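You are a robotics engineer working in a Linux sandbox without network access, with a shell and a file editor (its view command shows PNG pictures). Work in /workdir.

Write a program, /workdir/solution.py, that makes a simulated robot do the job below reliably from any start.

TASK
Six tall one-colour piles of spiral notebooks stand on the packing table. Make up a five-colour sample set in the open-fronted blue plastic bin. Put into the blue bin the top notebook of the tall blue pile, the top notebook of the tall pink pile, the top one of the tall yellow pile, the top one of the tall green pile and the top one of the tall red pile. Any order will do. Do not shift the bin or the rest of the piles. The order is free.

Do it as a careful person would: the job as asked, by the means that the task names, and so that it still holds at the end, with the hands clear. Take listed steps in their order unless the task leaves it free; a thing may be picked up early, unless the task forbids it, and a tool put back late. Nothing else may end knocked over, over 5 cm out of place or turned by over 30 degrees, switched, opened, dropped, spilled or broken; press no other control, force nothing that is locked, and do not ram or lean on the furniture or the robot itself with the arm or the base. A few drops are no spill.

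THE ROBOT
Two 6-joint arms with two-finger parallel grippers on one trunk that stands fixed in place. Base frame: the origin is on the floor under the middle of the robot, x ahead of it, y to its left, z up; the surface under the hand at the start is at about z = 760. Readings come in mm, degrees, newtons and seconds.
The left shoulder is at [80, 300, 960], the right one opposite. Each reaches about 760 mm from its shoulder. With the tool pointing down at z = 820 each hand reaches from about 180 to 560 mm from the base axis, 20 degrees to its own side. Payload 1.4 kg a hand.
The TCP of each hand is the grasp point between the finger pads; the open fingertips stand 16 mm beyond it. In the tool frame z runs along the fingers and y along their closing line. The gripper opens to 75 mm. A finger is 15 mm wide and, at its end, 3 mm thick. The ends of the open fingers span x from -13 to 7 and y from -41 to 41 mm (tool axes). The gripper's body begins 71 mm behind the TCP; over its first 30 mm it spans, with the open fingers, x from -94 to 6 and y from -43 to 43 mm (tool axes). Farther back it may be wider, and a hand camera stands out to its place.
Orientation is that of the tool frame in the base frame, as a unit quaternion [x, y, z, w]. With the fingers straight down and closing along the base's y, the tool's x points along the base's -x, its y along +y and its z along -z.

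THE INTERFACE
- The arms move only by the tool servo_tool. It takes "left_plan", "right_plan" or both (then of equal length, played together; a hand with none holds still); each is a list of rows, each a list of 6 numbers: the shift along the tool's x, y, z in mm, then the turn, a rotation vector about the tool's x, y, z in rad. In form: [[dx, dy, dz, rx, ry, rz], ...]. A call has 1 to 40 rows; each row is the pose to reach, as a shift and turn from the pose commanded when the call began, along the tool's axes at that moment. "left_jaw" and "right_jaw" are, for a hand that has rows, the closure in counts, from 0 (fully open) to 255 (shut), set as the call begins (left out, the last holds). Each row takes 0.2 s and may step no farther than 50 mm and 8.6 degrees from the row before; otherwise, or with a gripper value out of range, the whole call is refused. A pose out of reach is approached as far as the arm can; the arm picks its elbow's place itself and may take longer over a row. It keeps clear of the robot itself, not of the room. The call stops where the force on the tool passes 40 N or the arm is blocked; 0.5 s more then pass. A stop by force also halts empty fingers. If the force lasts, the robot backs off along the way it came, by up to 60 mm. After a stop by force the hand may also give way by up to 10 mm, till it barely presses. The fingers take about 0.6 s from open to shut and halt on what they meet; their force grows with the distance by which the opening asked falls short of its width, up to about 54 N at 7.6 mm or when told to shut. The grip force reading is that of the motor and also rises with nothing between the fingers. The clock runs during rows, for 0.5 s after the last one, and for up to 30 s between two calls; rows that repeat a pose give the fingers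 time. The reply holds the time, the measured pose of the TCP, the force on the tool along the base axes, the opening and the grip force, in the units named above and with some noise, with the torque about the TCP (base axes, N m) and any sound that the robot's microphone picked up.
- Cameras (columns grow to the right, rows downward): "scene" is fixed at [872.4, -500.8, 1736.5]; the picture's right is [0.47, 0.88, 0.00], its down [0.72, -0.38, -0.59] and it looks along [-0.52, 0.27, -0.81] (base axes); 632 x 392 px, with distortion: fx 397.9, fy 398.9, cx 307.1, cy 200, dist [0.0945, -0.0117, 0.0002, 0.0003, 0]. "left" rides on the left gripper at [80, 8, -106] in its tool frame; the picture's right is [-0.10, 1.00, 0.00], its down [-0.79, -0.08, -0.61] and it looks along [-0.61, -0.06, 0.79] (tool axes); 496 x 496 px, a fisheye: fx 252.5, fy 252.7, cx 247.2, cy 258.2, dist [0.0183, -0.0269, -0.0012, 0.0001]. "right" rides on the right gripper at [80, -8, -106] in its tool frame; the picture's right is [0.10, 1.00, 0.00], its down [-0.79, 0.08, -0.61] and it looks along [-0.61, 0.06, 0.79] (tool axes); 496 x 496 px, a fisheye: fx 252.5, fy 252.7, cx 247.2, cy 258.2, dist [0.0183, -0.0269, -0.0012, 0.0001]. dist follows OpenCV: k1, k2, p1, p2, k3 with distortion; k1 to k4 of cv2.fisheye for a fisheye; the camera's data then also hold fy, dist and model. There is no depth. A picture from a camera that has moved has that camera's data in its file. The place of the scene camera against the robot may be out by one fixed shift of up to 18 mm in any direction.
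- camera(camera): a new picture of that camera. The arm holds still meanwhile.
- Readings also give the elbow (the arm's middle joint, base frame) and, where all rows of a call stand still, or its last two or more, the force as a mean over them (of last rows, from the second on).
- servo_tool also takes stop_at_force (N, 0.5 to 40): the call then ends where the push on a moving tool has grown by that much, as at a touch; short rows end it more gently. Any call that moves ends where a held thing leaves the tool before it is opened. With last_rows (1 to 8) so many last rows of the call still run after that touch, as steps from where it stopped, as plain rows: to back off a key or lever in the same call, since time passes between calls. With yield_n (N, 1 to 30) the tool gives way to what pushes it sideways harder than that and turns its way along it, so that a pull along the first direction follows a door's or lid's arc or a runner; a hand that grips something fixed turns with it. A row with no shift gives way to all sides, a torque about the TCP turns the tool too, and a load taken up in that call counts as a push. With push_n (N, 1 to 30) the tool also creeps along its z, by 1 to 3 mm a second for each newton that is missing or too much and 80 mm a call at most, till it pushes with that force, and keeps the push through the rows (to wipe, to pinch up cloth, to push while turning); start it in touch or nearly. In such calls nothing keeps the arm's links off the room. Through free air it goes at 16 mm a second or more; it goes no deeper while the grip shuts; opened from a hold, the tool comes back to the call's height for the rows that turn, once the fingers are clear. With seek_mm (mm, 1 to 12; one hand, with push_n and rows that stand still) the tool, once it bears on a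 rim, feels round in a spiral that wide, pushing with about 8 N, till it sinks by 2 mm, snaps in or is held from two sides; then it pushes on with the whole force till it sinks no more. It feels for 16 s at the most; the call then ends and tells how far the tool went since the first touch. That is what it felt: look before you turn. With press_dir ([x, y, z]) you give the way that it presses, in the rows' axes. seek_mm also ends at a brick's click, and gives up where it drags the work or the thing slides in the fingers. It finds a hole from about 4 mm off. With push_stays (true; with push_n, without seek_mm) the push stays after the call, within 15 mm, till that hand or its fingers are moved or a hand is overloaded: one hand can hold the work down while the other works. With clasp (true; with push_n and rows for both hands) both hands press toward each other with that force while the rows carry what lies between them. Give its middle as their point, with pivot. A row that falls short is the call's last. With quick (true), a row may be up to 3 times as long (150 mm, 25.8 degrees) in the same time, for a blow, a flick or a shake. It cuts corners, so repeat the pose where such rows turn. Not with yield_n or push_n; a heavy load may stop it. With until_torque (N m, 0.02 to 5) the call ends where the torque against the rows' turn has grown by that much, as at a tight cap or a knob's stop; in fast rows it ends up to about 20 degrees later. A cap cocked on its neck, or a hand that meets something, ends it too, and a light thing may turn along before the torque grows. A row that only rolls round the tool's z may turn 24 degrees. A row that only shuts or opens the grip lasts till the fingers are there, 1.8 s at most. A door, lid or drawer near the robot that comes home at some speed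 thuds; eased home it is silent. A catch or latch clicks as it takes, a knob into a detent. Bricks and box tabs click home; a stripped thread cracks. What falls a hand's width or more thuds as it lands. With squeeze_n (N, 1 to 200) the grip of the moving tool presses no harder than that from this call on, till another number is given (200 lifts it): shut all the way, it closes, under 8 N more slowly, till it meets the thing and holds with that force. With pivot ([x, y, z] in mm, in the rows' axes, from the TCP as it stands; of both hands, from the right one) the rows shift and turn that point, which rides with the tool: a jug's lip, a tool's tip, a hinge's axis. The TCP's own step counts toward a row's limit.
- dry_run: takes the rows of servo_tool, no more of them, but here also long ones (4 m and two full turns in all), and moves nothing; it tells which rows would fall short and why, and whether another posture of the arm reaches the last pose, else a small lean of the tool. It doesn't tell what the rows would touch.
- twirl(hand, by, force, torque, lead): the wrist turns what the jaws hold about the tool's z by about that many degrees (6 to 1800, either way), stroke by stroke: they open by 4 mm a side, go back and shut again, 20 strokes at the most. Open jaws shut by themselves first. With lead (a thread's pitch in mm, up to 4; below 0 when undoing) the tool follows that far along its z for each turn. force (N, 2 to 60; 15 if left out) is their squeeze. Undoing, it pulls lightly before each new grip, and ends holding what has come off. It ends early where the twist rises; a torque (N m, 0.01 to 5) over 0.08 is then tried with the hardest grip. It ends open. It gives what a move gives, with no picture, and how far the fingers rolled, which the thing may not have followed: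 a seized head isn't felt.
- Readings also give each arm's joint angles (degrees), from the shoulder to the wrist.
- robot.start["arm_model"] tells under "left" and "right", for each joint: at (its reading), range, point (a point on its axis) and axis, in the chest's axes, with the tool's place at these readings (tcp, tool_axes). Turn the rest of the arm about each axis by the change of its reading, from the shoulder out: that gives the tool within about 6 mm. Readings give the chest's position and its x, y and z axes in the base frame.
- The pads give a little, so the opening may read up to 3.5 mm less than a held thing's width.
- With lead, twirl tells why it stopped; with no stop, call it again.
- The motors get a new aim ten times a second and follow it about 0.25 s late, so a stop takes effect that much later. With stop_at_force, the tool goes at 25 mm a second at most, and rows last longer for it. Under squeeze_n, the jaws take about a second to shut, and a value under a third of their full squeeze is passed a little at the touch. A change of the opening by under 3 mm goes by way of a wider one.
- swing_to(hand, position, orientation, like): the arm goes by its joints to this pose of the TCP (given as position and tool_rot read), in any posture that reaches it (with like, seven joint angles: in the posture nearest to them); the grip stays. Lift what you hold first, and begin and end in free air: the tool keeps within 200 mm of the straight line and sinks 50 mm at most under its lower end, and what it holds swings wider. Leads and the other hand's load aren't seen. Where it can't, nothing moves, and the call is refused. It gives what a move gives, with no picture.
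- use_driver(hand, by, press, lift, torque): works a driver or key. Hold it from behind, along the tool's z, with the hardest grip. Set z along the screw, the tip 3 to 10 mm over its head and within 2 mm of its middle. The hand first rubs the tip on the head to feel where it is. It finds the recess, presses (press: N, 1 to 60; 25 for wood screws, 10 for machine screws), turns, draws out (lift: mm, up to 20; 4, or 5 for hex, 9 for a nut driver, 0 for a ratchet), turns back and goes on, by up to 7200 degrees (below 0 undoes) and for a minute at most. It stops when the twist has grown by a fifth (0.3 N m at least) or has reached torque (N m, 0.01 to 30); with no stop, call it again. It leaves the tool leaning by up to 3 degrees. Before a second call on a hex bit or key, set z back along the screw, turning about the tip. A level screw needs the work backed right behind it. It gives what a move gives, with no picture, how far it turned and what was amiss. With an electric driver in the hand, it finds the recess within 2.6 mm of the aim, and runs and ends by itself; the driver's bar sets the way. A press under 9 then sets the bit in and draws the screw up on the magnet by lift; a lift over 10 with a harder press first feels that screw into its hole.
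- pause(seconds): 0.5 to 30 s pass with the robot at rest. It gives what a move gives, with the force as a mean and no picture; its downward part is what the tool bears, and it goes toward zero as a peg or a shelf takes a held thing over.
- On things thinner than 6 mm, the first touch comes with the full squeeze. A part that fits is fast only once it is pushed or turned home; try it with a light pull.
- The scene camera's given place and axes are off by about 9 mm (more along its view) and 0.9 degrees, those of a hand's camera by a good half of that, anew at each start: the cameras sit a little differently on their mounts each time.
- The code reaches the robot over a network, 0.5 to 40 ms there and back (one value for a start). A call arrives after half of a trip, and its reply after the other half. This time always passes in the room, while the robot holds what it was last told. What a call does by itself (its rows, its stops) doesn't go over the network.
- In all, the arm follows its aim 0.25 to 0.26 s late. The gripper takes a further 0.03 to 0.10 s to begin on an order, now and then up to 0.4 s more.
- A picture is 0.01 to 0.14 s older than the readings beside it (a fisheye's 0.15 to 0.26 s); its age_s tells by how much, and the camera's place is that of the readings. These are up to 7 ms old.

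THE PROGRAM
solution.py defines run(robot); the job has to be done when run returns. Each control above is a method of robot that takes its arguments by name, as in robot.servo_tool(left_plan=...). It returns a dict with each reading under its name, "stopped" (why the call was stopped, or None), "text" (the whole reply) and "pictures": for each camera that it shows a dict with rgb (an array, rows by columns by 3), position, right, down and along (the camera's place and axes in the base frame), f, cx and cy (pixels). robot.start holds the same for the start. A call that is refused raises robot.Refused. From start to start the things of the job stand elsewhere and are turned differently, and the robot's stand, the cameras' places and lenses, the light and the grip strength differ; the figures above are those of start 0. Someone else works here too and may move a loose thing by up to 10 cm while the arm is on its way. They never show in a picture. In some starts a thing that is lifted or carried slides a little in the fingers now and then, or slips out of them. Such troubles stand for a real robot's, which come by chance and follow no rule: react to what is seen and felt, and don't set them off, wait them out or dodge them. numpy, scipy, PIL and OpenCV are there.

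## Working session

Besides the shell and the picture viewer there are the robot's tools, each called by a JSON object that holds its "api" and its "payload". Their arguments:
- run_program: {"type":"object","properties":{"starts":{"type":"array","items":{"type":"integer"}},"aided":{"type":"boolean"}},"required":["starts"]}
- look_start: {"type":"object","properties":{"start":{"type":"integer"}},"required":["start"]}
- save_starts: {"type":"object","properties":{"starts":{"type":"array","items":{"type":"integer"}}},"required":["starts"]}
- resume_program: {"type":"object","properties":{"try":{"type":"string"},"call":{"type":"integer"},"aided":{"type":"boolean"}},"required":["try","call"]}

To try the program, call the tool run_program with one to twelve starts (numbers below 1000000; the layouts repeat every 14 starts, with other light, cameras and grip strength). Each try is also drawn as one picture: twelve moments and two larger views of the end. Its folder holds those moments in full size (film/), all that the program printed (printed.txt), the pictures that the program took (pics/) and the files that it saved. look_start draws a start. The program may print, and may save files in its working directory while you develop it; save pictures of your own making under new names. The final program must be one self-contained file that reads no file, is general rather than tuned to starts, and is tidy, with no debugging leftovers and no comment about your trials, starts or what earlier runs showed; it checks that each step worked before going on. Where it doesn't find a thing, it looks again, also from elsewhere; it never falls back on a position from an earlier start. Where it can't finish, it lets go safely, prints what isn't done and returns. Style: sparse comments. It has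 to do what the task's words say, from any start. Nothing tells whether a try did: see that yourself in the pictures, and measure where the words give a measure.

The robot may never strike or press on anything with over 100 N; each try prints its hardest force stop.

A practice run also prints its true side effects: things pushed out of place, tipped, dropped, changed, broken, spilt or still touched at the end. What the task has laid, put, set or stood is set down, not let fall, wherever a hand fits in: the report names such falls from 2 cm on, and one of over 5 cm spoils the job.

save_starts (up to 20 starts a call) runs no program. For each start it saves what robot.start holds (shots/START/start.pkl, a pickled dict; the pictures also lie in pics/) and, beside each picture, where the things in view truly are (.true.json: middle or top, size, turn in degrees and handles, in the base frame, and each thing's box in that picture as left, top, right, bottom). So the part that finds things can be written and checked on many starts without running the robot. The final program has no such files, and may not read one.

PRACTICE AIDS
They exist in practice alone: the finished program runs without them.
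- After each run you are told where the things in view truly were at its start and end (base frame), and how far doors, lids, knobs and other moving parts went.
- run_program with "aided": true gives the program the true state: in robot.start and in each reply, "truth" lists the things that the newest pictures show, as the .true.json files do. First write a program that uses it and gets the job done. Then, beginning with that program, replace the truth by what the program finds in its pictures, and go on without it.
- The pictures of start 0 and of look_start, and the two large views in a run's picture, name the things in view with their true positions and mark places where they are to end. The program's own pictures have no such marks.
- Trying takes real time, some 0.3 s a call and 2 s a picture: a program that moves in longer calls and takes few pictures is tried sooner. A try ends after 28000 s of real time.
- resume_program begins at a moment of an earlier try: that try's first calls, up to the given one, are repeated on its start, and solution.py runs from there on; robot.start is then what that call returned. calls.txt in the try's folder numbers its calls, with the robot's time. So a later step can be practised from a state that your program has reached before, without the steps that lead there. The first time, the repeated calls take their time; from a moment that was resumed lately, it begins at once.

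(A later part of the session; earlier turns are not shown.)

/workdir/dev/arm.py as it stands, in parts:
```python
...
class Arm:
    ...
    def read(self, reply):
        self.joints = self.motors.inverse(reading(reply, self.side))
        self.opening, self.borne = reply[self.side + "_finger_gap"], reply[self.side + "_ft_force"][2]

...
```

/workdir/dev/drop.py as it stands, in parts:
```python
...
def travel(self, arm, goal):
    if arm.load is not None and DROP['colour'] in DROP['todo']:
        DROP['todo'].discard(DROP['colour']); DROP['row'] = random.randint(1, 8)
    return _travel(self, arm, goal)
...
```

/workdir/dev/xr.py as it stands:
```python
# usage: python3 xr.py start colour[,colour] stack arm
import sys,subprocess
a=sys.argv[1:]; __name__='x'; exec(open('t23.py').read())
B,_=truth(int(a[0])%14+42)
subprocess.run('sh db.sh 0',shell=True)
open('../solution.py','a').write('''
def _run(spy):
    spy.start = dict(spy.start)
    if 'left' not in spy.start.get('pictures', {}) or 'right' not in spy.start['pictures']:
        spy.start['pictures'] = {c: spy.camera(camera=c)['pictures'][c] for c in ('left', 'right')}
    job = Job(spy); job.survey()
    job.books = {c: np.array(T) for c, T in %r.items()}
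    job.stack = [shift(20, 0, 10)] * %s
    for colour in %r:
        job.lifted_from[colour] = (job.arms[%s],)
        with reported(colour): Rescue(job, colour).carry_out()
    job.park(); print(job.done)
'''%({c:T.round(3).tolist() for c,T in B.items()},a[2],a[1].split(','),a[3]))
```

```bash
cd /workdir/dev; cat arm.py fall.py plan.py
```

```text
class Setback(Exception):
    """A step did not work out."""


def jaw_for(opening):
    return round(255 * (1 - opening / 75))


class Arm:
    """Follows the commanded joints (`aim`) and the measured ones (`joints`); soft joints keep the two apart."""

    def __init__(self, robot, side):
        self.robot, self.side = robot, side
        self.motors, self.kin = Kinematics(side), Kinematics(side)
        self.read(robot.start)
        self.aim, self.sag = self.joints, np.zeros(6)
        self.camera = HandCamera(robot.start["pictures"][side], self.now)
        self.camera.view(robot.start["pictures"][side], self.now, self.opening)
        self.sightings, self.way_out = [], []
        self.pinched, self.swivel, self.way_in = None, 0, None

    @property
    def now(self):
        return self.kin.forward(self.joints)

    @property
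    def load(self):
        return None if self.pinched is None else swivelled(self.pinched, self.swivel)

    @property
    def lag(self):
        return self.aim - self.joints

    @property
    def friction(self):
        """Degrees by which each joint trails its aim while it turns, on top of its sag."""
        reach = np.linalg.norm((self.now[:3, 3] - self.kin.foot)[:2])
        return np.array([0.17, 0.2 + 0.001 * reach, 0.3, 0.25, 0.15, 0.2])

    @property
    def rest(self):
        return self.kin.forward(np.array([30 if self.side == "left" else -30, -5, 95, 60, 0, 0]))

    def lookout(self, yaw):
        return self.kin.forward(np.array([yaw if self.side == "left" else -yaw, 0, 82, 82, 0, 0]))

    def read(self, reply):
        self.joints = self.motors.inverse(reading(reply, self.side))
        self.opening, self.borne = reply[self.side + "_finger_gap"], reply[self.side + "_ft_force"][2]

    def play(self, path, jaw=None, **options):
        for first in range(0, len(path), 40):
            part = np.clip(path[first:first + 40], Kinematics.LOW + 0.5, Kinematics.HIGH - 0.5)
            start, before = inv(self.motors.forward(self.aim)), self.joints
            last_step = part[-1] - np.vstack([self.aim, part])[-3:][0]
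            rows = [six(start @ self.motors.forward(q)).tolist() for q in part]
            order = {self.side + "_plan": rows} | ({} if jaw is None else {self.side + "_jaw": jaw})
            try:
                reply = self.robot.servo_tool(**order, **options)
            except self.robot.Refused as refusal:
                raise Setback(f"the {self.side} arm refused a move: {refusal}") from None
            self.read(reply)
            self.aim = self.joints if reply["stopped"] else part[-1]
            turned = self.joints - before
            self.sag = np.where((np.abs(turned) > 0.3) & (turned * last_step > 0),
                                self.lag - self.friction * np.sign(turned),
                                np.clip(self.sag, self.lag - self.friction, self.lag + self.friction))
            if reply["stopped"]:
                raise Setback(f"the {self.side} arm {reply['stopped']}")
            if self.load is not None and jaw is None and not self.holds():
                self.pinched = None
                raise Setback("the notebook has left the fingers")

    def grip(self, jaw, rows=4, **options):
        self.play([self.aim] * rows, jaw, **options)

    def holds(self):
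        return 5 < self.opening < 13.5

    def glide(self, *goals, step=20.0, lag=None, jaw=None):
        """Straight lines through the goals, with the aim ahead of each joint by as much as it will trail."""
        lag = self.lag if lag is None else lag
        q, friction, path = self.aim - lag, self.friction, []
        for start, goal in zip((self.kin.forward(q),) + goals, goals):
            far, angle = gap(start, goal)
            rows = int(max(far / step, angle / 5)) + 1
            for row in range(1, rows + 1):
                change = self.kin.inverse(between(start, goal, row / rows)) - q
                lag = lag + (self.sag + friction * np.sign(change) - lag) * (1 - np.exp(-np.abs(change) / 0.2))
                q = q + change
                path.append(q + lag)
        self.play(path + path[-1:], jaw)

    def settle(self, goal, within, step=20.0, tries=4):
        for _ in range(tries):
            if max(gap(self.now, goal)) < within:
                return
            self.glide(goal, step=step)
            if gap(self.now, goal)[0] > 14:
                break
        if gap(self.now, goal)[0] > within + 5:
            raise Setback(f"the {self.side} arm does not get where it should")

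    def bear_down(self, force, most):
        """Lowers the aim step by step until the upward force reads this much; gives the mm that it took."""
        sunk = 0
        while sunk < most and self.borne < force:
            self.play([self.kin.inverse(shift(0, 0, -2) @ self.kin.forward(self.aim))] * 2)
            sunk += 2
        return sunk

    def travel(self, goal, boxes):
        self.withdraw()
        balls = OPEN_HAND if self.load is None else loaded_hand(self.load)
        for rise in (0, 30, 40):
            if rise:
                self.glide(shift(0, 0, rise) @ self.now)
            path = route(self.kin, self.joints, self.kin.inverse(goal), balls, boxes)
            if path is not None:
                return self.play(np.array(path + path[-1:]) + self.lag)
        raise Setback(f"the {self.side} arm has no clear way")

    def withdraw(self):
        """Leaves a tight spot by the way laid out for that, and opens a hand that holds nothing."""
        way, self.way_out = self.way_out, []
        if not self.holds():
            self.pinched = None
        if way:
            self.glide(*way, step=15)
        if self.load is None and self.opening < 70:
            self.grip(0)

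    def look(self):
        picture = self.robot.camera(camera=self.side)["pictures"][self.side]
        self.joints = self.motors.inverse(View(picture).T @ inv(self.camera.given))
        return self.camera.view(picture, self.now, self.opening)

    def swivel_in(self, view):
        """The held notebook's swivel; it counts as unchanged unless another one fits the picture clearly better."""
        angles = np.arange(-24, 45)
        change = np.abs(angles - self.swivel)
        scores = edge_on_scores(view, [self.now @ inv(swivelled(self.pinched, deg)) for deg in angles])
        best = np.argmax(scores + 2.0 * (change < 5) + 1.3 * (change > 11))
        note("grip", angles[best], angles[scores.argmax()], float(scores.max() - scores[change < 5].max()))
        return self.swivel if change[best] < 5 else angles[best]

    def learn(self, seen, expected, spread):
        """Refits the joints' bias to things seen where they are roughly known; gives `seen` under the new bias."""
        relative = inv(self.now) @ seen
        self.sightings.append((self.joints, relative, expected, spread))

        def misses(bias):
            each = [offset(known, self.motors.forward(q + bias) @ T) / s for q, T, known, s in self.sightings]
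            return np.concatenate(each + [bias / 3])

        self.kin.bias = least_squares(misses, self.kin.bias, bounds=(-8, 8), loss="soft_l1").x
        return self.now @ relative


# A notebook that lies flat is wider than the fingers open; only its coil stands out enough to be nipped.
COIL, COIL_TILT, COVER_SPAN, LYING = np.array([0.0, -35.0, -THICK / 2]), 35.0, 78.0, BENCH + 9
NIP_OPENING, SPREAD_TIPS, JOINED_TIPS, LEANING = 22, 56, 1, 30
SURFACE = (np.eye(4), np.array([0.0, -1500, 0]), np.array([1500.0, 1500, BENCH]))

# hand: the tool in the frame of the notebook; goal: the pose to slide the notebook to, if any.
Touch = namedtuple("Touch", "arm hand opening goal")
Lay = namedtuple("Lay", "hover arc lying")


def pointing(pitch, roll):
    """The tool with the lowest corner of its fingertips at the origin, pitched from straight down toward x."""
    R = turn(LEFT, -pitch) @ np.array([-AHEAD, LEFT, -UP]).T @ turn(UP, roll)
    return pose(R, -min((R @ (x, 0, 16) for x in (4.7, -10.3)), key=lambda corner: corner[2]))


NIPS = [shift(*COIL) @ spin(AHEAD, COIL_TILT) @ pointing(pitch, roll)
        for pitch in (20, -20, 0, 35, -35) for roll in (0, 180)]


def tilt(book):
    return np.degrees(np.arccos(np.clip(book[2, 2], -1, 1)))


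def facing(direction, yaw):
    return spin(UP, np.degrees(np.arctan2(direction[1], direction[0])) + yaw)


def standing_off(book, hand, distances=(0, 45, 90, 135)):
    return [shift(*distance * unit(book[:3, 2] + 0.4 * UP)) @ book @ hand for distance in distances]


def face_corners(book):
    return apply(book, [(x, y, 0) for x in (-62.5, 62.5) for y in (-38, 41)])


def top_edge(book):
    corners = face_corners(book)
    return np.average(corners, 0, np.exp((corners[:, 2] - BENCH) / 12))


def slack(kin, tools, opening, boxes):
    """The least of the joints' margin and the clearance of a hand whose fingertips may touch the table."""
    reach = np.inf
    for T in tools:
        reach = min(reach, 2 * kin.margin(T))
        if reach < 0:
            return reach
    balls = hand_balls(opening)
    return min(reach, room(kin, tools, balls, boxes), 2 * room(kin, tools, balls[balls[:, 2] < -50], [SURFACE]))


def lay_poses(kin, bin_, stack, grip, lay, boxes):
    """Lowers the notebook page edge first, so that its cover hangs shut, and lays it over. Gives poses and a cost."""
    along, heading, aside, steep = lay
    level = BIN_FLOOR + LAYER * len(stack)
    middle = np.clip(stack[-1][0, 3] if stack else 0, -25, 25) + along
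    edge = shift(middle, 0, level) @ spin(UP, heading) @ shift(0, aside)

    def over(deg):
        coil = bin_ @ edge @ spin(AHEAD, -deg) @ shift(0, -COVER_SPAN)
        return coil @ spin(AHEAD, max(0, deg - steep)) @ shift(*-COIL) @ grip

    def space(*tools):
        reach = min(map(kin.margin, tools))
        return reach if reach < 3 else min(2 * reach, room(kin, tools, loaded_hand(grip), boxes + bin_sides(bin_)))

    hover, angles = shift(0, 0, BIN_TALL + 22 - level) @ over(90), [90, 80, 70, 60]
    least = space(hover, between(hover, over(90), 0.5), *map(over, angles))
    if least < 7:
        return None, np.inf
    while angles[-1] > 20 and space(over(angles[-1] - 10)) > 10:
        angles.append(angles[-1] - 10)
    cost = 0.002 * angles[-1] ** 2 + 0.5 * max(0, 16 - least) + 0.03 * (abs(along) + abs(aside - 35)) - 0.06 * steep
    return Lay(hover, [over(deg) for deg in angles], edge @ shift(0, -41, LAYER)), cost + 5


def best_lay(kin, bin_, stack, grip, boxes):
    lays = product((0, -20, 20), (0, 180, 10, -10, 170, 190), (35, 20, 5), (82, 70, 58))
    return min((lay_poses(kin, bin_, stack, grip, lay, boxes) for lay in lays), key=lambda plan: plan[1])


def floor_poses(book, piles):
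    """Poses on the table in front of the piles, those nearest to the notebook first."""
    sides = [apply(inv(piles[0]), T[:3, 3])[1] for T in piles]
    spots = apply(piles[0], np.mgrid[-340:-119:36, min(sides) - 170:max(sides) + 260:45, 0:1].reshape(3, -1).T)
    poses = [pose(book[:3, :3] @ turn(UP, deg), [x, y, LYING]) for x, y, _ in spots for deg in range(-100, 101, 25)]
    return sorted(poses, key=lambda T: np.dot(gap(book, T), (1, 1.5)))


def slides_free(book, goal, boxes):
    def room_at(*shares):
        return clearance(np.vstack([carried(between(book, goal, share), BOOK_BALLS) for share in shares]), boxes)

    return room_at(*np.linspace(0, 1, 12)) >= min(8, room_at(0) - 1)


def best_stroke(arms, book, goals, boxes):
    """Slides the notebook toward a goal: spread fingertips can turn it too, joined ones reach farther."""
    slants = [(pitch, 0, SPREAD_TIPS) for pitch in (5, 20, 33)] + list(product((30, 42, 54), (90, -90), [JOINED_TIPS]))
    hands = []
    for arm, x, yaw, (pitch, roll, opening) in product(arms, (0, -40, 40), range(-75, 76, 25), slants):
        attitude = facing(book[:3, 3] - arm.kin.foot, yaw) @ pointing(pitch, roll)
        hand = inv(book) @ shift(*apply(book, (x, 3, 0))) @ attitude
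        space = slack(arm.kin, standing_off(book, hand), opening, boxes) if x == 0 or opening == JOINED_TIPS else 0
        if space > 8:
            hands.append((0.05 * (abs(x) + abs(yaw) + pitch) - min(space, 30) - opening, arm, hand, opening))
    hands.sort(key=lambda hand: hand[0])
    for goal in islice((goal for goal in goals if hands and slides_free(book, goal, boxes)), 25):
        far = gap(book, goal)[0]
        for share, (_, arm, hand, opening) in product((1.05, 0.65, 0.4), hands):
            end = between(book, goal, share * min(1, 170 / (far + 1)))
            end = end if opening == SPREAD_TIPS else pose(book[:3, :3], end[:3, 3])
            tools = standing_off(end, hand) + [between(book, end, part) @ hand for part in (0.25, 0.5, 0.75)]
            if np.dot(gap(book, end), (1, 1.5)) > 28 and slack(arm.kin, tools, opening, boxes) > 8:
                return Touch(arm, hand, opening, end)
    return None


def best_tug(arms, book, boxes):
    """Joined fingertips on the top edge of a notebook that leans on something."""
    best, most = None, 5
    for arm, yaw, pitch, roll in product(arms, (0, 20, -20), (54, 66, 42), (90, -90)):
        hand = inv(book) @ shift(*top_edge(book)) @ facing(-book[:3, 2], yaw) @ pointing(pitch, roll)
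        on_edge, *clear = standing_off(book, hand)
        space = min(25, 2 * arm.kin.margin(on_edge), slack(arm.kin, clear, JOINED_TIPS, boxes)) - 0.1 * abs(yaw)
        if space > most:
            best, most = Touch(arm, hand, JOINED_TIPS, None), space
    return best


def toppling(book):
    """The shifts of a fingertip from just over a leaning notebook's top edge till that is past upright."""
    out, lean = unit(book[:3, 2] * [1, 1, 0]), np.radians(tilt(book))
    length = min(LENGTH, (top_edge(book)[2] - BENCH) / np.sin(lean))
    return [shift(*6 * (UP - out) + length * ((np.cos(lean) - np.cos(a)) * out + (np.sin(a) - np.sin(lean)) * UP))
            for a in np.linspace(lean, np.radians(112), 6)]


PINCH_DEPTH, FINGER_TRAVEL, LAYER = 15.5, 33.5, 10.0
NEAR_EDGE, FAR_END = np.array([-62.5, 0.0, -THICK]), np.array([62.5, 0.0, -THICK / 2])
BOOK_BALLS = np.array([(x, y, -4, 5) for x in (-58, -20, 20, 58) for y in (-37, 0, 37)], float)
CHEST = (np.eye(4), np.array([-150.0, -420, 0]), np.array([175.0, 420, 885]))
TABLES = (np.eye(4), np.array([0.0, -1500, 0]), np.array([1500.0, 1500, 825]))

# side: 1 with the camera away from the spiral; pitch: fingers against the cover; skew: fingers within its plane.
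Grasp = namedtuple("Grasp", "side pitch skew")
# way: 1 with the foot toward the back wall; swerve: off the bin's axis; face: 1 with the cover up; slant: on a corner.
Lean = namedtuple("Lean", "way swerve pitch face slant")
Pick = namedtuple("Pick", "above before edge under shut lifted away")
Place = namedtuple("Place", "hover low down deepest loose lay out lying")


def hand_balls(opening):
    y = opening / 2
    finger = [(4, y + 2, 13, 3), (-10, y + 2, 13, 3), (1, y + 4, -5, 5), (-25, y + 4, -5, 5), (-1, y + 8, -25, 8),
              (-44, y + 8, -25, 8), (-1, y + 13, -42, 8), (-66, y + 13, -42, 8)]
    finger = np.array(finger + [(x, y + 21, z, 6) for x in (-88, -44, 1) for z in (-56, -68)])
    body = [(x, v, z, 8) for x in (-86, -44, -2) for v in (-37, 37) for z in (-79, -97)]
    behind = [(-44, 0, -115, 37), (-44, 0, -166, 42), (80, 0, -106, 26), (48, 0, -122, 15), (15, 0, -135, 15)]
    return np.vstack([finger, finger * [1, -1, 1, 1], body, behind])


OPEN_HAND, SHUT_HAND = hand_balls(75), hand_balls(THICK)


def carried(T, balls):
    return np.column_stack([apply(T, balls[:, :3]), balls[:, 3]])


def loaded_hand(grip):
    return np.vstack([SHUT_HAND, carried(inv(grip), BOOK_BALLS)])


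def clearance(balls, boxes):
    """The least distance in mm from any ball (x, y, z, radius) to any box."""
    least = np.inf
    for frame, low, high in boxes:
        p = apply(inv(frame), balls[:, :3])
        d = np.maximum(low - p, p - high)
        least = min(least, (np.linalg.norm(np.maximum(d, 0), axis=1) + np.minimum(d.max(1), 0) - balls[:, 3]).min())
    return least


def room(kin, tools, balls, boxes):
    """The clearance of the hand and wrist over these tool poses."""
    every = []
    for T in tools:
        _, elbow, pitch, wrist, across, _ = kin.frames(kin.inverse(T))
        joints = [pitch, 0.75 * pitch + 0.25 * elbow, wrist - 35 * across, wrist - 70 * across]
        every += [carried(T, balls), np.column_stack([joints, [42, 38, 38, 38]])]
    return clearance(np.vstack(every), boxes)


def bin_block(bin_, spare):
    return bin_, np.array([-118 - spare, -75 - spare, -50]), np.array([118 + spare, 75 + spare, BIN_TALL])


def bin_sides(bin_):
    spans = [((-118, 69.5, -50), (150, 130, BIN_TALL)), ((-118, -130, -50), (150, -69.5, BIN_TALL)),
             ((111, -75, -50), (170, 75, BIN_TALL)), ((99, -75, 105), (170, 75, BIN_TALL)),
             ((-135, -75, -50), (-110, 75, BIN_LIP))]
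    return [(bin_, np.array(low), np.array(high)) for low, high in spans]


def pile_boxes(books):
    """Keep-out boxes for the piles and for whatever stands beyond the ends of their row."""
    books = [levelled(T) for T in books]
    if not books:
        return [(np.eye(4), np.array([0.0, -1500, 0]), np.array([1500.0, 1500, 940]))]
    boxes = [(T, np.array([-62.5, -45, -300]), np.array([100, 55, 2])) for T in books]
    order = sorted(books, key=lambda T: apply(inv(books[0]), T[:3, 3])[1])
    for T, s in ((order[0], -1), (order[-1], 1)):
        for near, beside, top in ((-55, 75, 30), (-165, 185, 30)):
            ends = sorted([s * beside, s * 600])
            boxes.append((T, np.array([near, ends[0], -300]), np.array([200, ends[1], top])))
    return boxes


def hold(grasp):
    """The tool in the frame of the notebook that it holds."""
    R = turn(UP, grasp.skew) @ np.array([grasp.side * LEFT, grasp.side * UP, AHEAD]).T
    lead = max(R[0] @ corner for corner in ((6, 0, 16), (-10, 0, 16)))
    at_edge = np.array([-62.5, 4 + 20 * grasp.side, -THICK / 2])
    return pose(R, at_edge + R[:, 2] * (PINCH_DEPTH - lead) / R[0, 2])


def swivelled(grip, deg):
    """The grip after the notebook has turned between the pads."""
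    return grip @ spin(LEFT, -deg, (-2.0, 0.0, 8.0))


def pick_poses(book, grasp):
    """The lower finger goes under the overhang, tips the notebook up about its far edge and pinches it."""
    tipped, grip = spin(LEFT, grasp.pitch, NEAR_EDGE), hold(grasp)
    under = shift(0, 0, -8) @ tipped @ shift(0, 0, FINGER_TRAVEL) @ grip
    raised = np.radians(grasp.pitch + 4)
    shut = shift(LENGTH * (1 - np.cos(raised)), 0, LENGTH * np.sin(raised)) @ tipped @ grip
    return Pick(*[book @ T for T in (shift(-50, 0, 85) @ under, shift(-38, 0, 0) @ under, shift(-20, 0, 0) @ under,
                                     under, shut, shift(-8, 0, 22) @ shut, shift(-60, 0, 55) @ shut)])


def pick_cost(kin, book, grasp, boxes):
    poses = pick_poses(book, grasp)
    reach = min(kin.margin(T) for T in poses)
    if reach < 3:
        return np.inf
    space = min(room(kin, [poses.above, poses.before], OPEN_HAND, boxes),
                room(kin, [poses.under], OPEN_HAND[OPEN_HAND[:, 2] < -20], boxes))
    return np.inf if space < 0 else 0.5 * max(0, 12 - reach) + 0.4 * max(0, 15 - space)


def place_poses(kin, bin_, stack, grip, lean, boxes):
    """Stands the notebook on its far end in the bin, then lets its near end down on the lower finger.

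    `stack` holds the notebooks that lie there, in the bin's frame. Gives the poses and a cost.
    """
    flip = spin(AHEAD, 0 if lean.face > 0 else 180)
    ends = [lean.way * T[0, 3] + 62.5 for T in stack]
    ahead = min([90 - 0.7 * abs(lean.swerve)] + [end - 12 for end in ends[-1:] if end > 70])
    level, lowest = (BIN_FLOOR + LAYER * sum(end + doubt > ahead for end in ends) for doubt in (10, -10))
    lying = shift(lean.way * (ahead - 62.5), 0, level) @ spin(UP, (0 if lean.way > 0 else 180) + lean.swerve)
    foot = bin_ @ lying @ shift(62.5, 0, 0)
    slanted = flip @ shift(*-FAR_END) @ shift(-0.55 * abs(lean.slant)) @ spin(UP, lean.slant) @ grip

    def leaning(pitch, height):
        return foot @ shift(0, 0, height + 4) @ spin(LEFT, pitch) @ slanted

    def centring(T, limit):
        return bin_[:3, 1] * np.clip(-apply(inv(bin_) @ T, [-44, 0, -61])[1], -limit, limit)

    aside = centring(leaning(lean.pitch, 0), 12 * max(0, 1 - abs(lean.swerve) / 15))
    down, low = shift(*aside) @ leaning(lean.pitch, 0), shift(*aside / 2) @ leaning(lean.pitch, 35)
    deepest = shift(*bin_[:3, 2] * (lowest - level - 6)) @ down
    reach = min(kin.margin(down), kin.margin(low))
    if reach < 3:
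        return None, np.inf
    hovers = [shift(*-15 * foot[:3, 0]) @ leaning(lean.pitch - flatter, BIN_TALL - level + 22)
              for flatter in (0, 8, 16, 24, 32)]
    hover = max(hovers, key=lambda T: min(kin.margin(T), 12))
    entry = [between(hover, low, share) for share in (0, 0.25, 0.5, 0.75, 1)] + [down]
    reach = min(reach, *[kin.margin(T) for T in entry[:4]])
    if reach < 3:
        return None, np.inf
    axis, _, normal = (foot @ spin(LEFT, lean.pitch))[:3, :3].T
    loose = shift(*8 * axis + centring(down, 8)) @ down
    boxes = boxes + bin_sides(bin_)
    space = min(room(kin, entry, loaded_hand(grip), boxes),
                room(kin, [loose], OPEN_HAND, boxes) - 3)
    if space < 4:
        return None, np.inf

    def near_end(pitch):
        return (foot @ spin(LEFT, pitch))[:3, 0] * -LENGTH

    lay, out, drop = [], [shift(*-38 * axis) @ loose], near_end(lean.pitch - 15)[2]
    for pitch in np.arange(lean.pitch - 20, 7, -5):
        end = near_end(pitch)
        overlap = np.clip((end[2] - 14) / -axis[2], 8, 22)
        T = shift(*end - near_end(lean.pitch) + FINGER_TRAVEL * normal + (overlap - PINCH_DEPTH) * axis) @ down
        T = shift(*centring(T, 14)) @ T
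        free = shift(*-(overlap + 14) * axis) @ T
        risen = shift(0, 0, max(10, bin_[2, 3] + BIN_TALL + 15 - free[2, 3])) @ free
        if min(kin.margin(P) for P in (T, free, risen)) < 2 or room(kin, [T, free, risen], OPEN_HAND, boxes) < 13:
            break
        lay, out, drop = lay + [T], [free, risen], end[2]
    cost = 0.5 * max(0, 12 - reach) + 0.6 * max(0, 14 - space) + 0.06 * drop + 0.1 * (level - lowest)
    lying = shift(*aside @ bin_[:3, :3]) @ lying @ shift(0, 0, 6) @ flip @ shift(0, 0, 4)
    return Place(hover, low, down, deepest, loose, lay, out + [hover], lying), cost


GRASPS = sorted(((side < 0) + 0.2 * abs(pitch - 25) + 0.15 * abs(skew) + 0.003 * skew ** 2, Grasp(side, pitch, skew))
                for side, pitch, skew in product((1, -1), (15, 20, 25, 30, 35), (0, 10, -10, 20, -20, 30, -30)))
LEANS = [(0.15 * abs(lean.swerve) + 0.06 * abs(lean.pitch - 58) + 3 * (lean.face < 0) + 0.35 * abs(lean.slant), lean)
         for lean in map(Lean._make, product((1, -1), (0, 8, -8, 16, -16, 24, -24), (42, 50, 58, 66, 74), (1, -1),
                                             (0, 12, -12)))]


def best_place(kin, bin_, stack, grip, boxes, limit=np.inf, favoured=None):
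    best = None, None, limit
    for base, lean in sorted((base - 1.5 * (lean == favoured), lean) for base, lean in LEANS):
        if base >= best[2]:
            break
        poses, cost = place_poses(kin, bin_, stack, grip, lean, boxes)
        if base + cost < best[2]:
            best = lean, poses, base + cost
    return best


def route(kin, start, goal, balls, boxes):
    """A path through joint space, arched as much as it takes to stay clear."""
    needed = min(25, room(kin, [kin.forward(start), kin.forward(goal)], balls, boxes) - 2)
    for arch in (0, 5, 10, 16, 24, 32):
        def joints(share):
            q = start + (goal - start) * share + np.sin(np.pi * share) * np.array([0, -arch, 0, 0, 0, 0])
            return np.clip(q, kin.LOW, kin.HIGH)

        path = [kin.forward(joints(share)) for share in np.linspace(0, 1, 25)]
        if room(kin, path, balls, boxes) >= needed:
            steps = np.array([gap(A, B) for A, B in zip(path, path[1:])]).max(0)
            rows = int(np.ceil(1.5 * 24 * max(steps[0] / 40, steps[1] / 7))) + 1
            t = np.arange(1, rows + 1) / rows
            return [joints(share) for share in t * t * (3 - 2 * t)]
    return None
```

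```bash
cd /workdir/dev; sed -i "s/DROP\['colour'\] in DROP\['todo'\]:/DROP['colour'] in (DROP['todo'] or ()):/" drop.py; python3 xr.py 2 pink 4 1; cat rn.sh; cat dbg.py; sed -n 322,332p job.py
```

```text
cd /workdir/runs; for d in $@; do echo == $d; grep "DROPPED" $d/notes.txt; awk '/^fallen/{f=1} f' $d/notes.txt | grep -v "^   way\|^   bias\|^area\|^wall" | cut -c1-150 | head -${N:-70}; done


import pickle, traceback, time
np.set_printoptions(precision=1, suppress=True, linewidth=200)
LOG = []; WALL=[0,0]; T0=time.time()
def note(*a):
    print(file=open('notes.txt','a'), *[('%.2f' % x if isinstance(x, float) else tuple(x) if isinstance(x, tuple) else x) for x in a], flush=True)
def held(arm, tag):
    arm.look(); r = LOG[-1][1]
    for u in r.get('truth', []):
        if u['name'] == 'spiral notebook' and 10 < u['tilt'] < 170 and np.linalg.norm(apply(inv(arm.now), u['centre'])) < 130: note('  true', tag, u['centre'], u['tilt'], u['foot_top_z'], apply(inv(arm.now), u['centre']))
class Spy:
    def __init__(self, robot): self.robot, self.start, self.Refused = robot, robot.start, robot.Refused
    def servo_tool(self, **k):
        t=time.time(); r = self.robot.servo_tool(**k); WALL[0]+=time.time()-t; LOG.append(('move', dict({a: b for a, b in r.items() if a != 'pictures'}, order=k)))
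        for a in r:
            if 'reach' in a or 'sound' in a or 'heard' in a: note('!!', r['t'], a, r[a])
        if r['stopped']: note('!! STOP', r['t'], r['stopped'])
        return r
    def camera(self, **k):
        t=time.time(); r = self.robot.camera(**k); WALL[1]+=time.time()-t; LOG.append(('look', r))
        for u in r.get('truth', []):
            if u['name'] == 'parts bin':
                key = (u['centre'], u['yaw'])
                if key != getattr(self, 'bin', None): note('  true bin', key)
                self.bin = key
        return r
_play = Arm.play
def play(self, *a, **k):
    try: return _play(self, *a, **k)
    finally: LOG[-1][1].update(aim=self.aim, joints=self.joints, side=self.side)
Arm.play = play
_run = run
def run(robot):
    spy = Spy(robot)
    try: _run(spy)
    except Exception as e:
        note(traceback.format_exc()); print(repr(e))
        for c in ('scene', 'left', 'right'): spy.camera(camera=c)
    note('wall', time.time()-T0, WALL, time.process_time())
    pickle.dump([('start', robot.start)] + LOG, open('log.pkl', 'wb'))
            note("under", pushed, offset(poses.under, arm.now))
            if pushed[0] > 10 or abs(pushed[2]) > 6:
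                raise Setback("the finger did not get under the notebook")
            if pushed[0] < 3.5:
                break
            book = book @ shift(min(pushed[0], 6))
        arm.way_out.insert(0, poses.under)
        arm.settle(poses.shut, 3, step=8)
        arm.grip(255)
        note("gap", arm.opening)
        if arm.opening > THICK and not arm.holds():
```

{"api": "resume_program", "payload": {"try": "038_start2", "call": 257, "aided": true}}

```text
start 2: the program ran to its end; ended at 1887 s after 979 calls; force stops 0; side effects: none; picture: runs/041_start2/film.png
truly, at the start (base frame, mm): spiral notebook middle [417.0, -594.0, 906.0], turned 45.0 degrees; parts bin middle [492.0, -18.0, 822.0], turned -145.0 degrees; spiral notebook middle [494.0, -525.0, 906.0], turned 45.0 degrees; spiral notebook middle [570.0, -441.0, 896.0], turned 45.0 degrees; spiral notebook middle [736.0, -281.0, 924.0], turned 45.0 degrees; spiral notebook middle [654.0, -355.0, 916.0], turned 45.0 degrees; far ear of the mailer box flap middle [158.0, -652.0, 826.0], turned to 0.0 degrees (shut 95.0, open 0.0); mailer box flap middle [238.0, -725.0, 826.0], turned to 0.1 degrees (shut 100.0, open 0.0); wrapped exercise book pack middle [187.0, -798.0, 854.0], turned -113.0 degrees; exercise book middle [163.0, -810.0, 832.0], turned -115.0 degrees; near ear of the mailer box flap middle [325.0, -790.0, 826.0], turned to 0.0 degrees (shut 95.0, open 0.0); mailer box lid middle [138.0, -847.0, 826.0], turned to -0.0 degrees (shut 0.0, open 170.0); mailer box middle [140.0, -844.0, 792.0], turned 50.0 degrees; notebook cover middle [420.0, -591.0, 910.0], turned to -0.0 degrees (shut 0.0, open 185.0); spiral notebook middle [432.0, -618.0, 895.0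], turned 55.0 degrees; stiff spiral notebook middle [435.0, -616.0, 878.0], turned 55.0 degrees
truly, at the end (base frame, mm): parts bin middle [492.0, -19.0, 822.0], turned -145.0 degrees; spiral notebook middle [519.0, -7.0, 808.0], turned -145.0 degrees; spiral notebook middle [518.0, -6.0, 797.0], turned -145.0 degrees; notebook cover middle [434.0, -614.0, 900.0], turned to -0.0 degrees (shut 0.0, open 185.0); notebook cover middle [441.0, -608.0, 891.0], turned to -0.0 degrees (shut 0.0, open 185.0); spiral notebook middle [431.0, -618.0, 896.0], turned 55.0 degrees; spiral notebook middle [443.0, -604.0, 887.0], turned -123.0 degrees; notebook cover middle [516.0, -536.0, 900.0], turned to -0.0 degrees (shut 0.0, open 185.0); spiral notebook middle [513.0, -539.0, 896.0], turned 50.0 degrees; notebook cover middle [518.0, -529.0, 891.0], turned to -0.0 degrees (shut 0.0, open 185.0); stiff spiral notebook middle [435.0, -616.0, 878.0], turned 55.0 degrees; stiff spiral notebook middle [446.0, -603.0, 870.0], turned -124.0 degrees; spiral notebook middle [521.0, -526.0, 888.0], turned -130.0 degrees; stiff spiral notebook middle [514.0, -539.0, 878.0], turned 51.0 degrees; stiff spiral notebook middle [438.0, -616.0, 861.0], turned 55.0 degrees; stiff spiral notebook middle [449.0, -603.0, 852.0], turned -125.0 degrees
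truly, parts that move: far ear of the mailer box flap turns from 95 (shut) to 0 (open) degrees: 0 at the start, 0 to 0 on the way, 0 at the end; mailer box flap turns from 100 (shut) to 0 (open) degrees: 0.1 at the start, 0.1 to 0.1 on the way, 0.1 at the end; near ear of the mailer box flap turns from 95 (shut) to 0 (open) degrees: 0 at the start, 0 to 0 on the way, 0 at the end; mailer box lid turns from 0 (shut) to 170 (open) degrees: -0 at the start, -0 to -0 on the way, -0 at the end; notebook cover turns from 0 (shut) to 185 (open) degrees: -0 at the start, -0 to -0 on the way, -0 at the end; notebook cover turns from 0 (shut) to 185 (open) degrees: -0 at the start, -0 to -0 on the way, -0 at the end; notebook cover turns from 0 (shut) to 185 (open) degrees: -0 at the start, -0 to -0 on the way, -0 at the end; notebook cover turns from 0 (shut) to 185 (open) degrees: -0 at the start, -0 to -0 on the way, -0 at the end
pink: the fallen notebook does not come into reach
pink: the fallen notebook does not come into reach
pink: the fallen notebook does not come into reach
pink: the fallen notebook does not come into reach
pink: the fallen notebook does not come into reach
['pink']
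```

```bash
cd /workdir/dev; grep -c . ../runs/041_start2/notes.txt; grep "^touch\|^fallen\|true \[\|SETBACK\|^pressed\|^rubbed\|^gap\|^lay" ../runs/041_start2/notes.txt | cut -c1-170 | head -70
```

```text
522
fallen -1 0.91 (array([ 358. , -411.6,  768.4]), 67, 4)
  true [([372.0, -400.0, 765.0], 155.0, 179)]
touch ('right', 56, array([ 0. , -0.3, -0.9]), array([  8.3, -15.4,   0. ,   0. ,   0. ,  52.5]))
touch ('right', 56, array([ 0. , -0.3, -0.9]), array([  8.3, -15.4,   0. ,   0. ,   0. ,  52.5]))
fallen -1 0.87 (array([ 378.7, -387.6,  780.9]), 67, 1)
  true [([372.0, -400.0, 765.0], 155.0, 179)]
touch ('right', 56, array([ 0. , -0.3, -0.9]), array([-20.1,  -0.7,  -4. ,  -1. ,   0.4,  78.8]))
fallen -1 0.87 (array([ 381.7, -390.5,  773.7]), 68, 1)
  true [([372.0, -400.0, 765.0], 155.0, 179)]
pressed 20 2.10 [  4.3  -1.7 -11.4]
rubbed 9.20 [-11.    4.4 -10.1]
touch ('right', 22, array([-0.3,  0.5, -0.8]), False)
fallen -1 0.87 (array([ 384.4, -392.7,  773.7]), 68, 2)
  true [([373.0, -400.0, 765.0], 156.0, 179)]
touch ('right', 56, array([-0.1, -0.3, -0.9]), array([ 20.6, -11. ,  -1.1,  -1.1,  -0.4,  78.8]))
fallen -1 0.87 (array([ 390.2, -394.5,  770.8]), 67, 1)
  true [([373.0, -400.0, 765.0], 156.0, 179)]
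pressed 18 7.00 [  0.7  -0.  -11.7]
rubbed 4.20 [  2.1  -7.2 -10.8]
touch ('right', 22, array([-0.6,  0.5, -0.7]), False)
fallen -1 0.89 (array([ 397.3, -392.2,  769. ]), 76, 1)
  true [([379.0, -400.0, 765.0], 165.0, 179)]
touch ('right', 56, array([-0. , -0.5, -0.8]), array([-23.8,  18.4,  -0.2,  -0.1,  -0.9,  52.5]))
fallen -1 0.87 (array([ 397.1, -394.7,  770.4]), 76, 0)
  true [([379.0, -400.0, 765.0], 165.0, 179)]
pressed 18 4.00 [  6.7  -1.8 -10.4]
rubbed 3.90 [  7.8   3.6 -10.5]
touch ('right', 22, array([-0.6,  0.5, -0.7]), False)
fallen -1 0.87 (array([ 396.7, -393.4,  769.2]), 77, 1)
  true [([381.0, -402.0, 765.0], 165.0, 179)]
touch ('right', 56, array([-0. , -0.5, -0.8]), array([-22.5,  18.5,  -0.5,  -0.5,  -0.6,  52.5]))
fallen -1 0.86 (array([ 397.8, -395.7,  769.8]), 77, 0)
  true [([381.0, -402.0, 765.0], 165.0, 179)]
pressed 20 4.00 [  5.1  -2.1 -10.5]
rubbed 3.70 [  8.9   2.  -11.2]
touch ('right', 22, array([-0.6,  0.5, -0.7]), False)
fallen -1 0.88 (array([ 395.4, -394. ,  769.1]), 77, 1)
  true [([380.0, -403.0, 765.0], 166.0, 179)]
touch ('right', 56, array([-0. , -0.5, -0.8]), array([-21.4,  17.5,  -0.4,  -0.5,  -0.6,  52.5]))
fallen -1 0.86 (array([ 396.4, -396.5,  769.7]), 77, 0)
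  true [([380.0, -403.0, 765.0], 166.0, 179)]
pressed 18 6.90 [  5.8  -1.6 -11. ]
rubbed 2.90 [ 11.2  -0.6 -10.6]
touch ('right', 22, array([-0.6,  0.5, -0.7]), False)
fallen -1 0.88 (array([ 385. , -403.6,  768.7]), 81, 1)
  true [([369.0, -411.0, 765.0], 170.0, 179)]
touch ('right', 56, array([-0.1, -0.5, -0.8]), array([-8.5,  9.4,  0.2, -0.2, -0.8, 52.5]))
fallen -1 0.86 (array([ 384.9, -405. ,  770.2]), 81, 0)
  true [([369.0, -411.0, 765.0], 170.0, 179)]
pressed 18 7.30 [  5.   -1.9 -11.3]
rubbed 4.00 [ 11.9  -0.9 -10.5]
touch ('right', 22, array([-0.6,  0.5, -0.7]), False)
fallen -1 0.89 (array([ 382.5, -406.6,  768.7]), 85, 1)
  true [([367.0, -415.0, 765.0], 174.0, 179)]
SETBACK pink the fallen notebook does not come into reach
touch ('right', 56, array([-0.1, -0.5, -0.8]), array([-4.4,  7.6,  0.2, -0.1, -0.9, 52.5]))
fallen -1 0.85 (array([ 382.7, -408.8,  770.1]), 85, 0)
  true [([367.0, -415.0, 765.0], 174.0, 179)]
pressed 18 7.10 [  4.7  -1.1 -11.5]
rubbed 2.90 [ 11.2  -0.1 -10.6]
touch ('right', 22, array([-0.6,  0.5, -0.7]), False)
fallen -1 0.87 (array([ 383.8, -409.6,  768.4]), 88, 1)
  true [([369.0, -417.0, 765.0], 177.0, 179)]
touch ('right', 56, array([-0.2, -0.5, -0.8]), array([-1. ,  9.5,  0.5, -0.3, -0.6, 52.5]))
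fallen -1 0.86 (array([ 383.6, -410.8,  770. ]), 88, 0)
  true [([369.0, -417.0, 765.0], 177.0, 179)]
pressed 20 5.60 [  5.7  -1.5 -11.1]
rubbed 3.10 [ 13.7   0.3 -10.6]
touch ('right', 22, array([-0.3,  0.5, -0.8]), False)
fallen -1 0.88 (array([ 373.5, -411.2,  768.8]), 92, 1)
```

View /workdir/runs/041_start2/film.png

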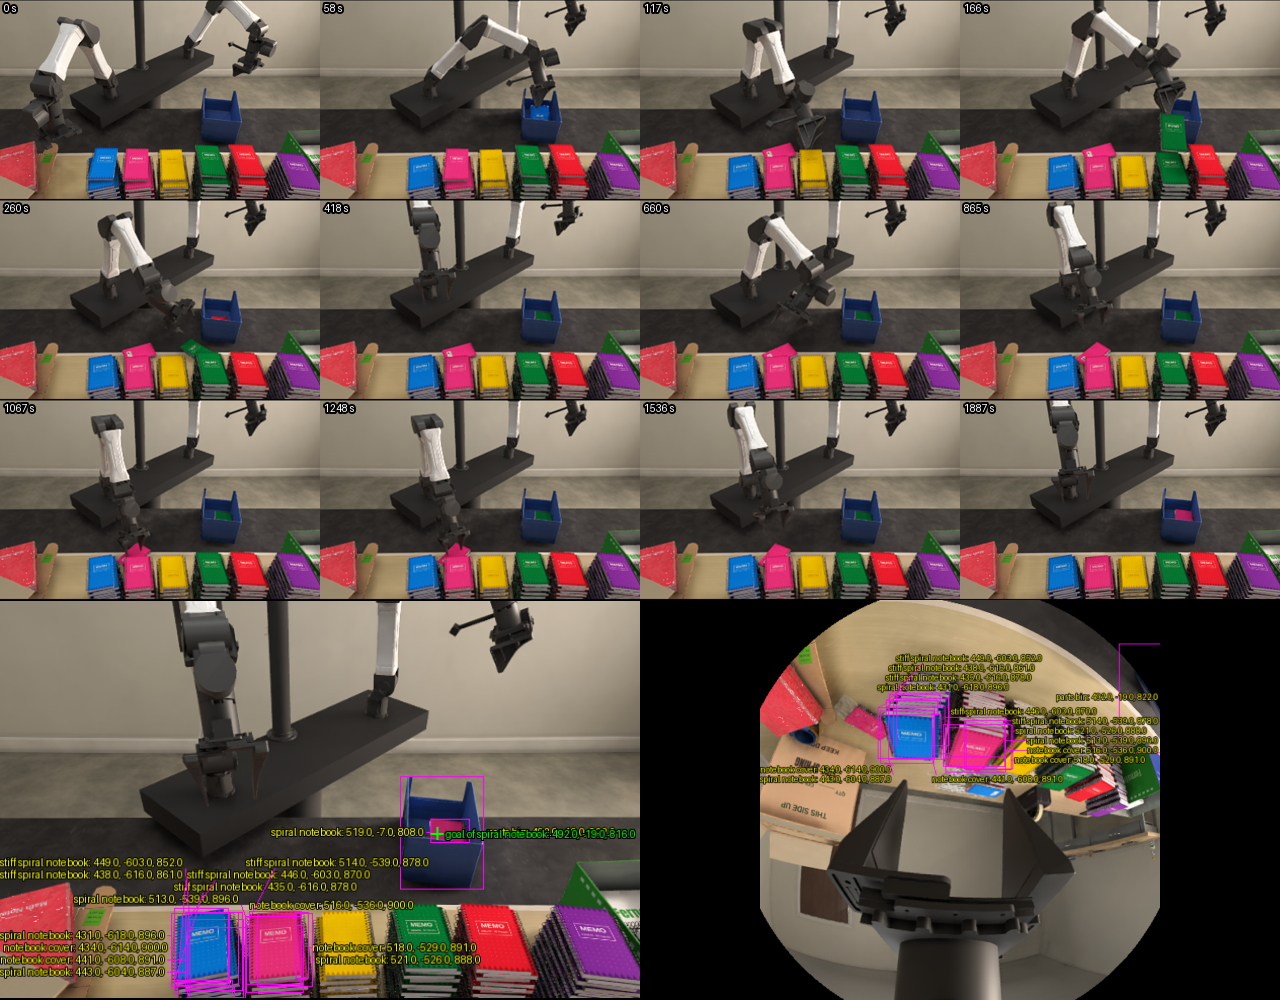

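```bash
cd /workdir/dev; cat t107.py; cat t23.py; grep "^touch\|true \[\|SETBACK\|^gap\|^lay" ../runs/041_start2/notes.txt | cut -c1-170 | tail -22
```

```text
__name__='x'; exec(open('t23.py').read())
import time
class A:
    def __init__(s,side): s.kin=Kinematics(side)
arms=[A('left'),A('right')]
rng=np.random.default_rng(int(sys.argv[1]))
tot={}
for lay in LAY[int(sys.argv[1])::2]:
    i=lay+42
    B,bin_=truth(i); boxes=pile_boxes(B.values())+[CHEST]; all_=boxes+[bin_block(bin_,0)]
    ok=[(a.kin,nip) for a in arms for nip in NIPS if best_lay(a.kin,bin_,[shift(35,0,10)]*4,nip,boxes)[0]]
    def ready(book,need): return any(slack(k,descent(book@nip),22,all_)>need for k,nip in ok)
    line='ok%d'%len(ok); t=time.time()
    for n in range(10):
        c=list(B)[n%5]
        while True:
            h=rng.normal(0,25)+180*(rng.random()<0.2) if rng.random()<0.6 else rng.uniform(0,360)
            book=standing(B[c]@shift(-rng.uniform(80,250),rng.normal(0,50))@spin(UP,h),LYING)
            if clearance(carried(book,BOOK_BALLS),[(T,np.array([-45,-45,-300]),np.array([100,55,2])) for T in B.values()]+[bin_block(bin_,0),CHEST])>0: break
        res='loop'; b0=book
        for k in range(6):
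            if ready(book,7): res=str(k); break
            d=best_stroke(arms,book,(g for g in floor_poses(book,list(B.values())) if ready(g,16)),all_)
            if d is None: res='no%d'%k; break
            book=between(book,d.goal,0.93)
        tot[res]=tot.get(res,0)+1
        line+=' '+res+('' if len(res)==1 else '(%s %.0f,%.0f,%.0f x%.0f)'%(c[0],*b0[:2,3],(h+180)%360-180,apply(inv(B[c]),b0[:3,3])[0]))
    print(i,'%.0fs'%(time.time()-t),line,flush=True)
print(tot)
import sys,glob
exec(open('kin.py').read()+open('cam.py').read()+open('see.py').read()+open('plan.py').read()+open('fall.py').read()+open('arm.py').read()+open('job.py').read()+open('util.py').read())
def mk(d):
    v=View.__new__(View); v.__dict__=dict(d); v.free=v.free.astype(np.float32)
def mk(d):
    v=View.__new__(View); v.__dict__=dict(d); v.free=v.free.astype(np.float32)
    if 'burnt_tint' not in d: v.burnt_tint=0.0; v.rgb=balanced(v.rgb)
    return v
if __name__=='__main__':
  for f in sorted(glob.glob('../tmp/fits_*.pkl'))[int(sys.argv[1])::2]:
    line=f[-12:-4]
    for o in pickle.load(open(f,'rb')):
        kind='L' if o['guess'][2,3]<850 else 'O' if o['arg']==250 else 'A' if o['call']=='notebook_near' else 'f'
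        if kind in 'LO': continue
        T,s=globals()[o['call']](mk(o['view']),o['colour'],o['guess'],o['arg']); d=np.linalg.norm(apply(T,NEAR_EDGE)-apply(o['T'],NEAR_EDGE))
        line+=(' |'+o['colour'][0] if kind=='A' else '')+' %2.0f'%(100*s)+('(%2.0f,%.0fmm)'%(100*o['score'],d) if d>1.5 or abs(s-o['score'])>0.04 else '')
    print(line)
  true [([371.0, -422.0, 765.0], -160.0, 179)]
touch ('right', 56, array([-0.4, -0.4, -0.8]), array([ 6.6,  4.7,  1.6,  0.3, -0.5, 26.2]))
  true [([371.0, -422.0, 765.0], -160.0, 179)]
touch ('right', 22, array([-0.6,  0.5, -0.7]), False)
  true [([373.0, -422.0, 765.0], -160.0, 179)]
touch ('right', 56, array([-0.4, -0.4, -0.8]), array([ 8.2,  6.9,  1.7,  0.2, -0.5, 26.2]))
  true [([373.0, -422.0, 765.0], -160.0, 179)]
touch ('right', 22, array([-0.6,  0.5, -0.7]), False)
  true [([371.0, -422.0, 765.0], -159.0, 179)]
touch ('right', 56, array([-0.4, -0.4, -0.8]), array([ 6.8,  4.5,  1.8,  0.3, -0.5, 26.2]))
  true [([371.0, -422.0, 765.0], -159.0, 179)]
touch ('right', 22, array([-0.3,  0.5, -0.8]), False)
  true [([372.0, -423.0, 765.0], -158.0, 179)]
touch ('right', 56, array([-0.4, -0.4, -0.8]), array([ 6.6,  4.8, -0.7,  0.7, -0.2, 26.2]))
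  true [([372.0, -423.0, 765.0], -158.0, 179)]
touch ('right', 22, array([-0.3,  0.5, -0.8]), False)
  true [([369.0, -422.0, 765.0], -157.0, 179)]
touch ('right', 22, array([-0.6,  0.5, -0.7]), False)
  true [([369.0, -422.0, 765.0], -157.0, 179)]
gap 11.00
lay 5 360.37 69.63
lay 5 41.51 0.68
```

```bash
cd /workdir/dev; cat kin.py; python3 - <<'E'
import re
L=open('../runs/041_start2/notes.txt').read().split('\n')
out=[]
for l in L:
    m=re.match(r"  true \[\(\[(.*?), (.*?), .*?\], (.*?), ",l)
    if m: out.append('%d,%d,%d'%tuple(float(x) for x in m.groups()))
print(' '.join(o for i,o in enumerate(out) if i==0 or o!=out[i-1]))
E
```

```text
"""Pinches the top notebook of five piles by its overhanging end and lays each one into the blue bin."""
from collections import namedtuple
from contextlib import contextmanager
from copy import copy
from itertools import cycle, islice, product

import cv2
import numpy as np
from scipy.optimize import least_squares
from scipy.spatial.transform import Rotation as Rot

AHEAD, LEFT, UP = np.eye(3)


def unit(v):
    return np.asarray(v, float) / np.linalg.norm(v, axis=-1, keepdims=True)


def turn(axis, deg):
    return cv2.Rodrigues(unit(axis) * np.radians(deg))[0]


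def cross(a, b):
    return np.array([a[1] * b[2] - a[2] * b[1], a[2] * b[0] - a[0] * b[2], a[0] * b[1] - a[1] * b[0]])


def pose(R, p):
    T = np.eye(4)
    T[:3, :3], T[:3, 3] = R, p
    return T


def shift(x=0.0, y=0.0, z=0.0):
    return pose(np.eye(3), [x, y, z])


def spin(axis, deg, about=(0.0, 0.0, 0.0)):
    R = turn(axis, deg)
    return pose(R, about - R @ about)


def inv(T):
    return pose(T[:3, :3].T, -T[:3, :3].T @ T[:3, 3])


def apply(T, pts):
    return np.asarray(pts, float) @ T[:3, :3].T + T[:3, 3]


def six(T):
    return np.r_[T[:3, 3], Rot.from_matrix(T[:3, :3]).as_rotvec()]


def from_six(v):
    return pose(cv2.Rodrigues(np.array(v[3:], float))[0], v[:3])


def gap(A, B):
    d = six(inv(A) @ B)
    return np.linalg.norm(d[:3]), np.degrees(np.linalg.norm(d[3:]))


def between(A, B, share):
    return A @ from_six(six(inv(A) @ B) * share)


def heading_of(T):
    return np.degrees(np.arctan2(T[1, 0], T[0, 0]))


def levelled(T):
    return pose(turn(UP, heading_of(T)), T[:3, 3])


class Kinematics:
    """Joints as read, in degrees: yaw, upper arm, elbow, wrist pitch, wrist side, roll; `bias` makes them true."""
    UPPER, FORE, LINK, CRANK = 264.0, 252.2, 74.0, 13.8
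    WRIST = np.array([-44.0, 0.0, -166.3])
    LOW = np.array([-140.0, -88, 20, -88, -88, -118])
    HIGH = np.array([140.0, 118, 175, 88, 88, 118])

    def __init__(self, side):
        self.foot = np.array([60.0, 300.0 if side == "left" else -300.0, 960.0])
        self.bias = np.zeros(6)

    def frames(self, q):
        q = q + self.bias
        yaw = turn(UP, q[0])
        out, normal = yaw[:, 0], yaw[:, 1]

        def along(deg):
            return out * np.sin(np.radians(deg)) + UP * np.cos(np.radians(deg))

        shoulder = self.foot + 20 * out
        elbow = shoulder + self.UPPER * along(q[1])
        pitch = elbow + self.FORE * along(q[1] + q[2] - self.CRANK)
        link = along(q[1] + q[2] + q[3])
        wrist = pitch + self.LINK * link
        across = cross(normal, link)
        R = turn(across, q[4]) @ np.array([across, normal, link]).T @ turn(UP, q[5])
        return shoulder, elbow, pitch, wrist, across, pose(R, wrist - R @ self.WRIST)

    def forward(self, q):
        return self.frames(q)[-1]

    def inverse(self, T):
        R = T[:3, :3]
        w = apply(T, self.WRIST) - self.foot
        yaw = np.arctan2(w[1], w[0])
        out = np.array([np.cos(yaw), np.sin(yaw), 0.0])
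        normal = cross(UP, out)
        total = np.arctan2(R[:, 2] @ out, R[2, 2]) % (2 * np.pi)
        link = out * np.sin(total) + UP * np.cos(total)
        side = -np.degrees(np.arcsin(np.clip(R[:, 2] @ normal, -1, 1)))
        across = cross(normal, link)
        roll = np.degrees(np.arctan2(-across @ R[:, 1], across @ R[:, 0]))
        d = w - 20 * out - self.LINK * link
        r = np.linalg.norm(d)
        c = np.clip((r * r - self.UPPER ** 2 - self.FORE ** 2) / (2 * self.UPPER * self.FORE), -1, 1)
        bend = np.arccos(c)
        upper = np.arctan2(d @ out, d[2]) - np.arctan2(self.FORE * np.sin(bend), self.UPPER + self.FORE * c)
        upper, elbow = np.degrees(upper), np.degrees(bend) + self.CRANK
        return np.array([np.degrees(yaw), upper, elbow, np.degrees(total) - upper - elbow, side, roll]) - self.bias

    def margin(self, T):
        """Degrees left to the nearest joint limit or to the stretched elbow."""
        q = self.inverse(T)
        return min((q - self.LOW).min(), (self.HIGH - q).min(), q[2] + min(0, self.bias[2]) - self.CRANK - 15)


def reading(reply, side):
    return pose(Rot.from_quat(reply[side + "_tool_rot"]).as_matrix(), reply[side + "_position"])
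372,-400,155 373,-400,156 379,-400,165 381,-402,165 380,-403,166 369,-411,170 367,-415,174 369,-417,177 360,-418,-180 363,-421,-177 362,-421,-176 364,-422,-176 365,-422,-176 371,-423,-175 370,-423,-174 367,-422,-173 367,-422,-172 373,-424,-172 372,-423,-170 370,-423,-169 368,-422,-169 370,-422,-168 369,-422,-167 370,-422,-167 369,-421,-166 372,-423,-166 373,-423,-165 373,-423,-164 374,-423,-163 373,-423,-162 372,-422,-161 371,-422,-160 373,-422,-160 371,-422,-159 372,-423,-158 369,-422,-157
```

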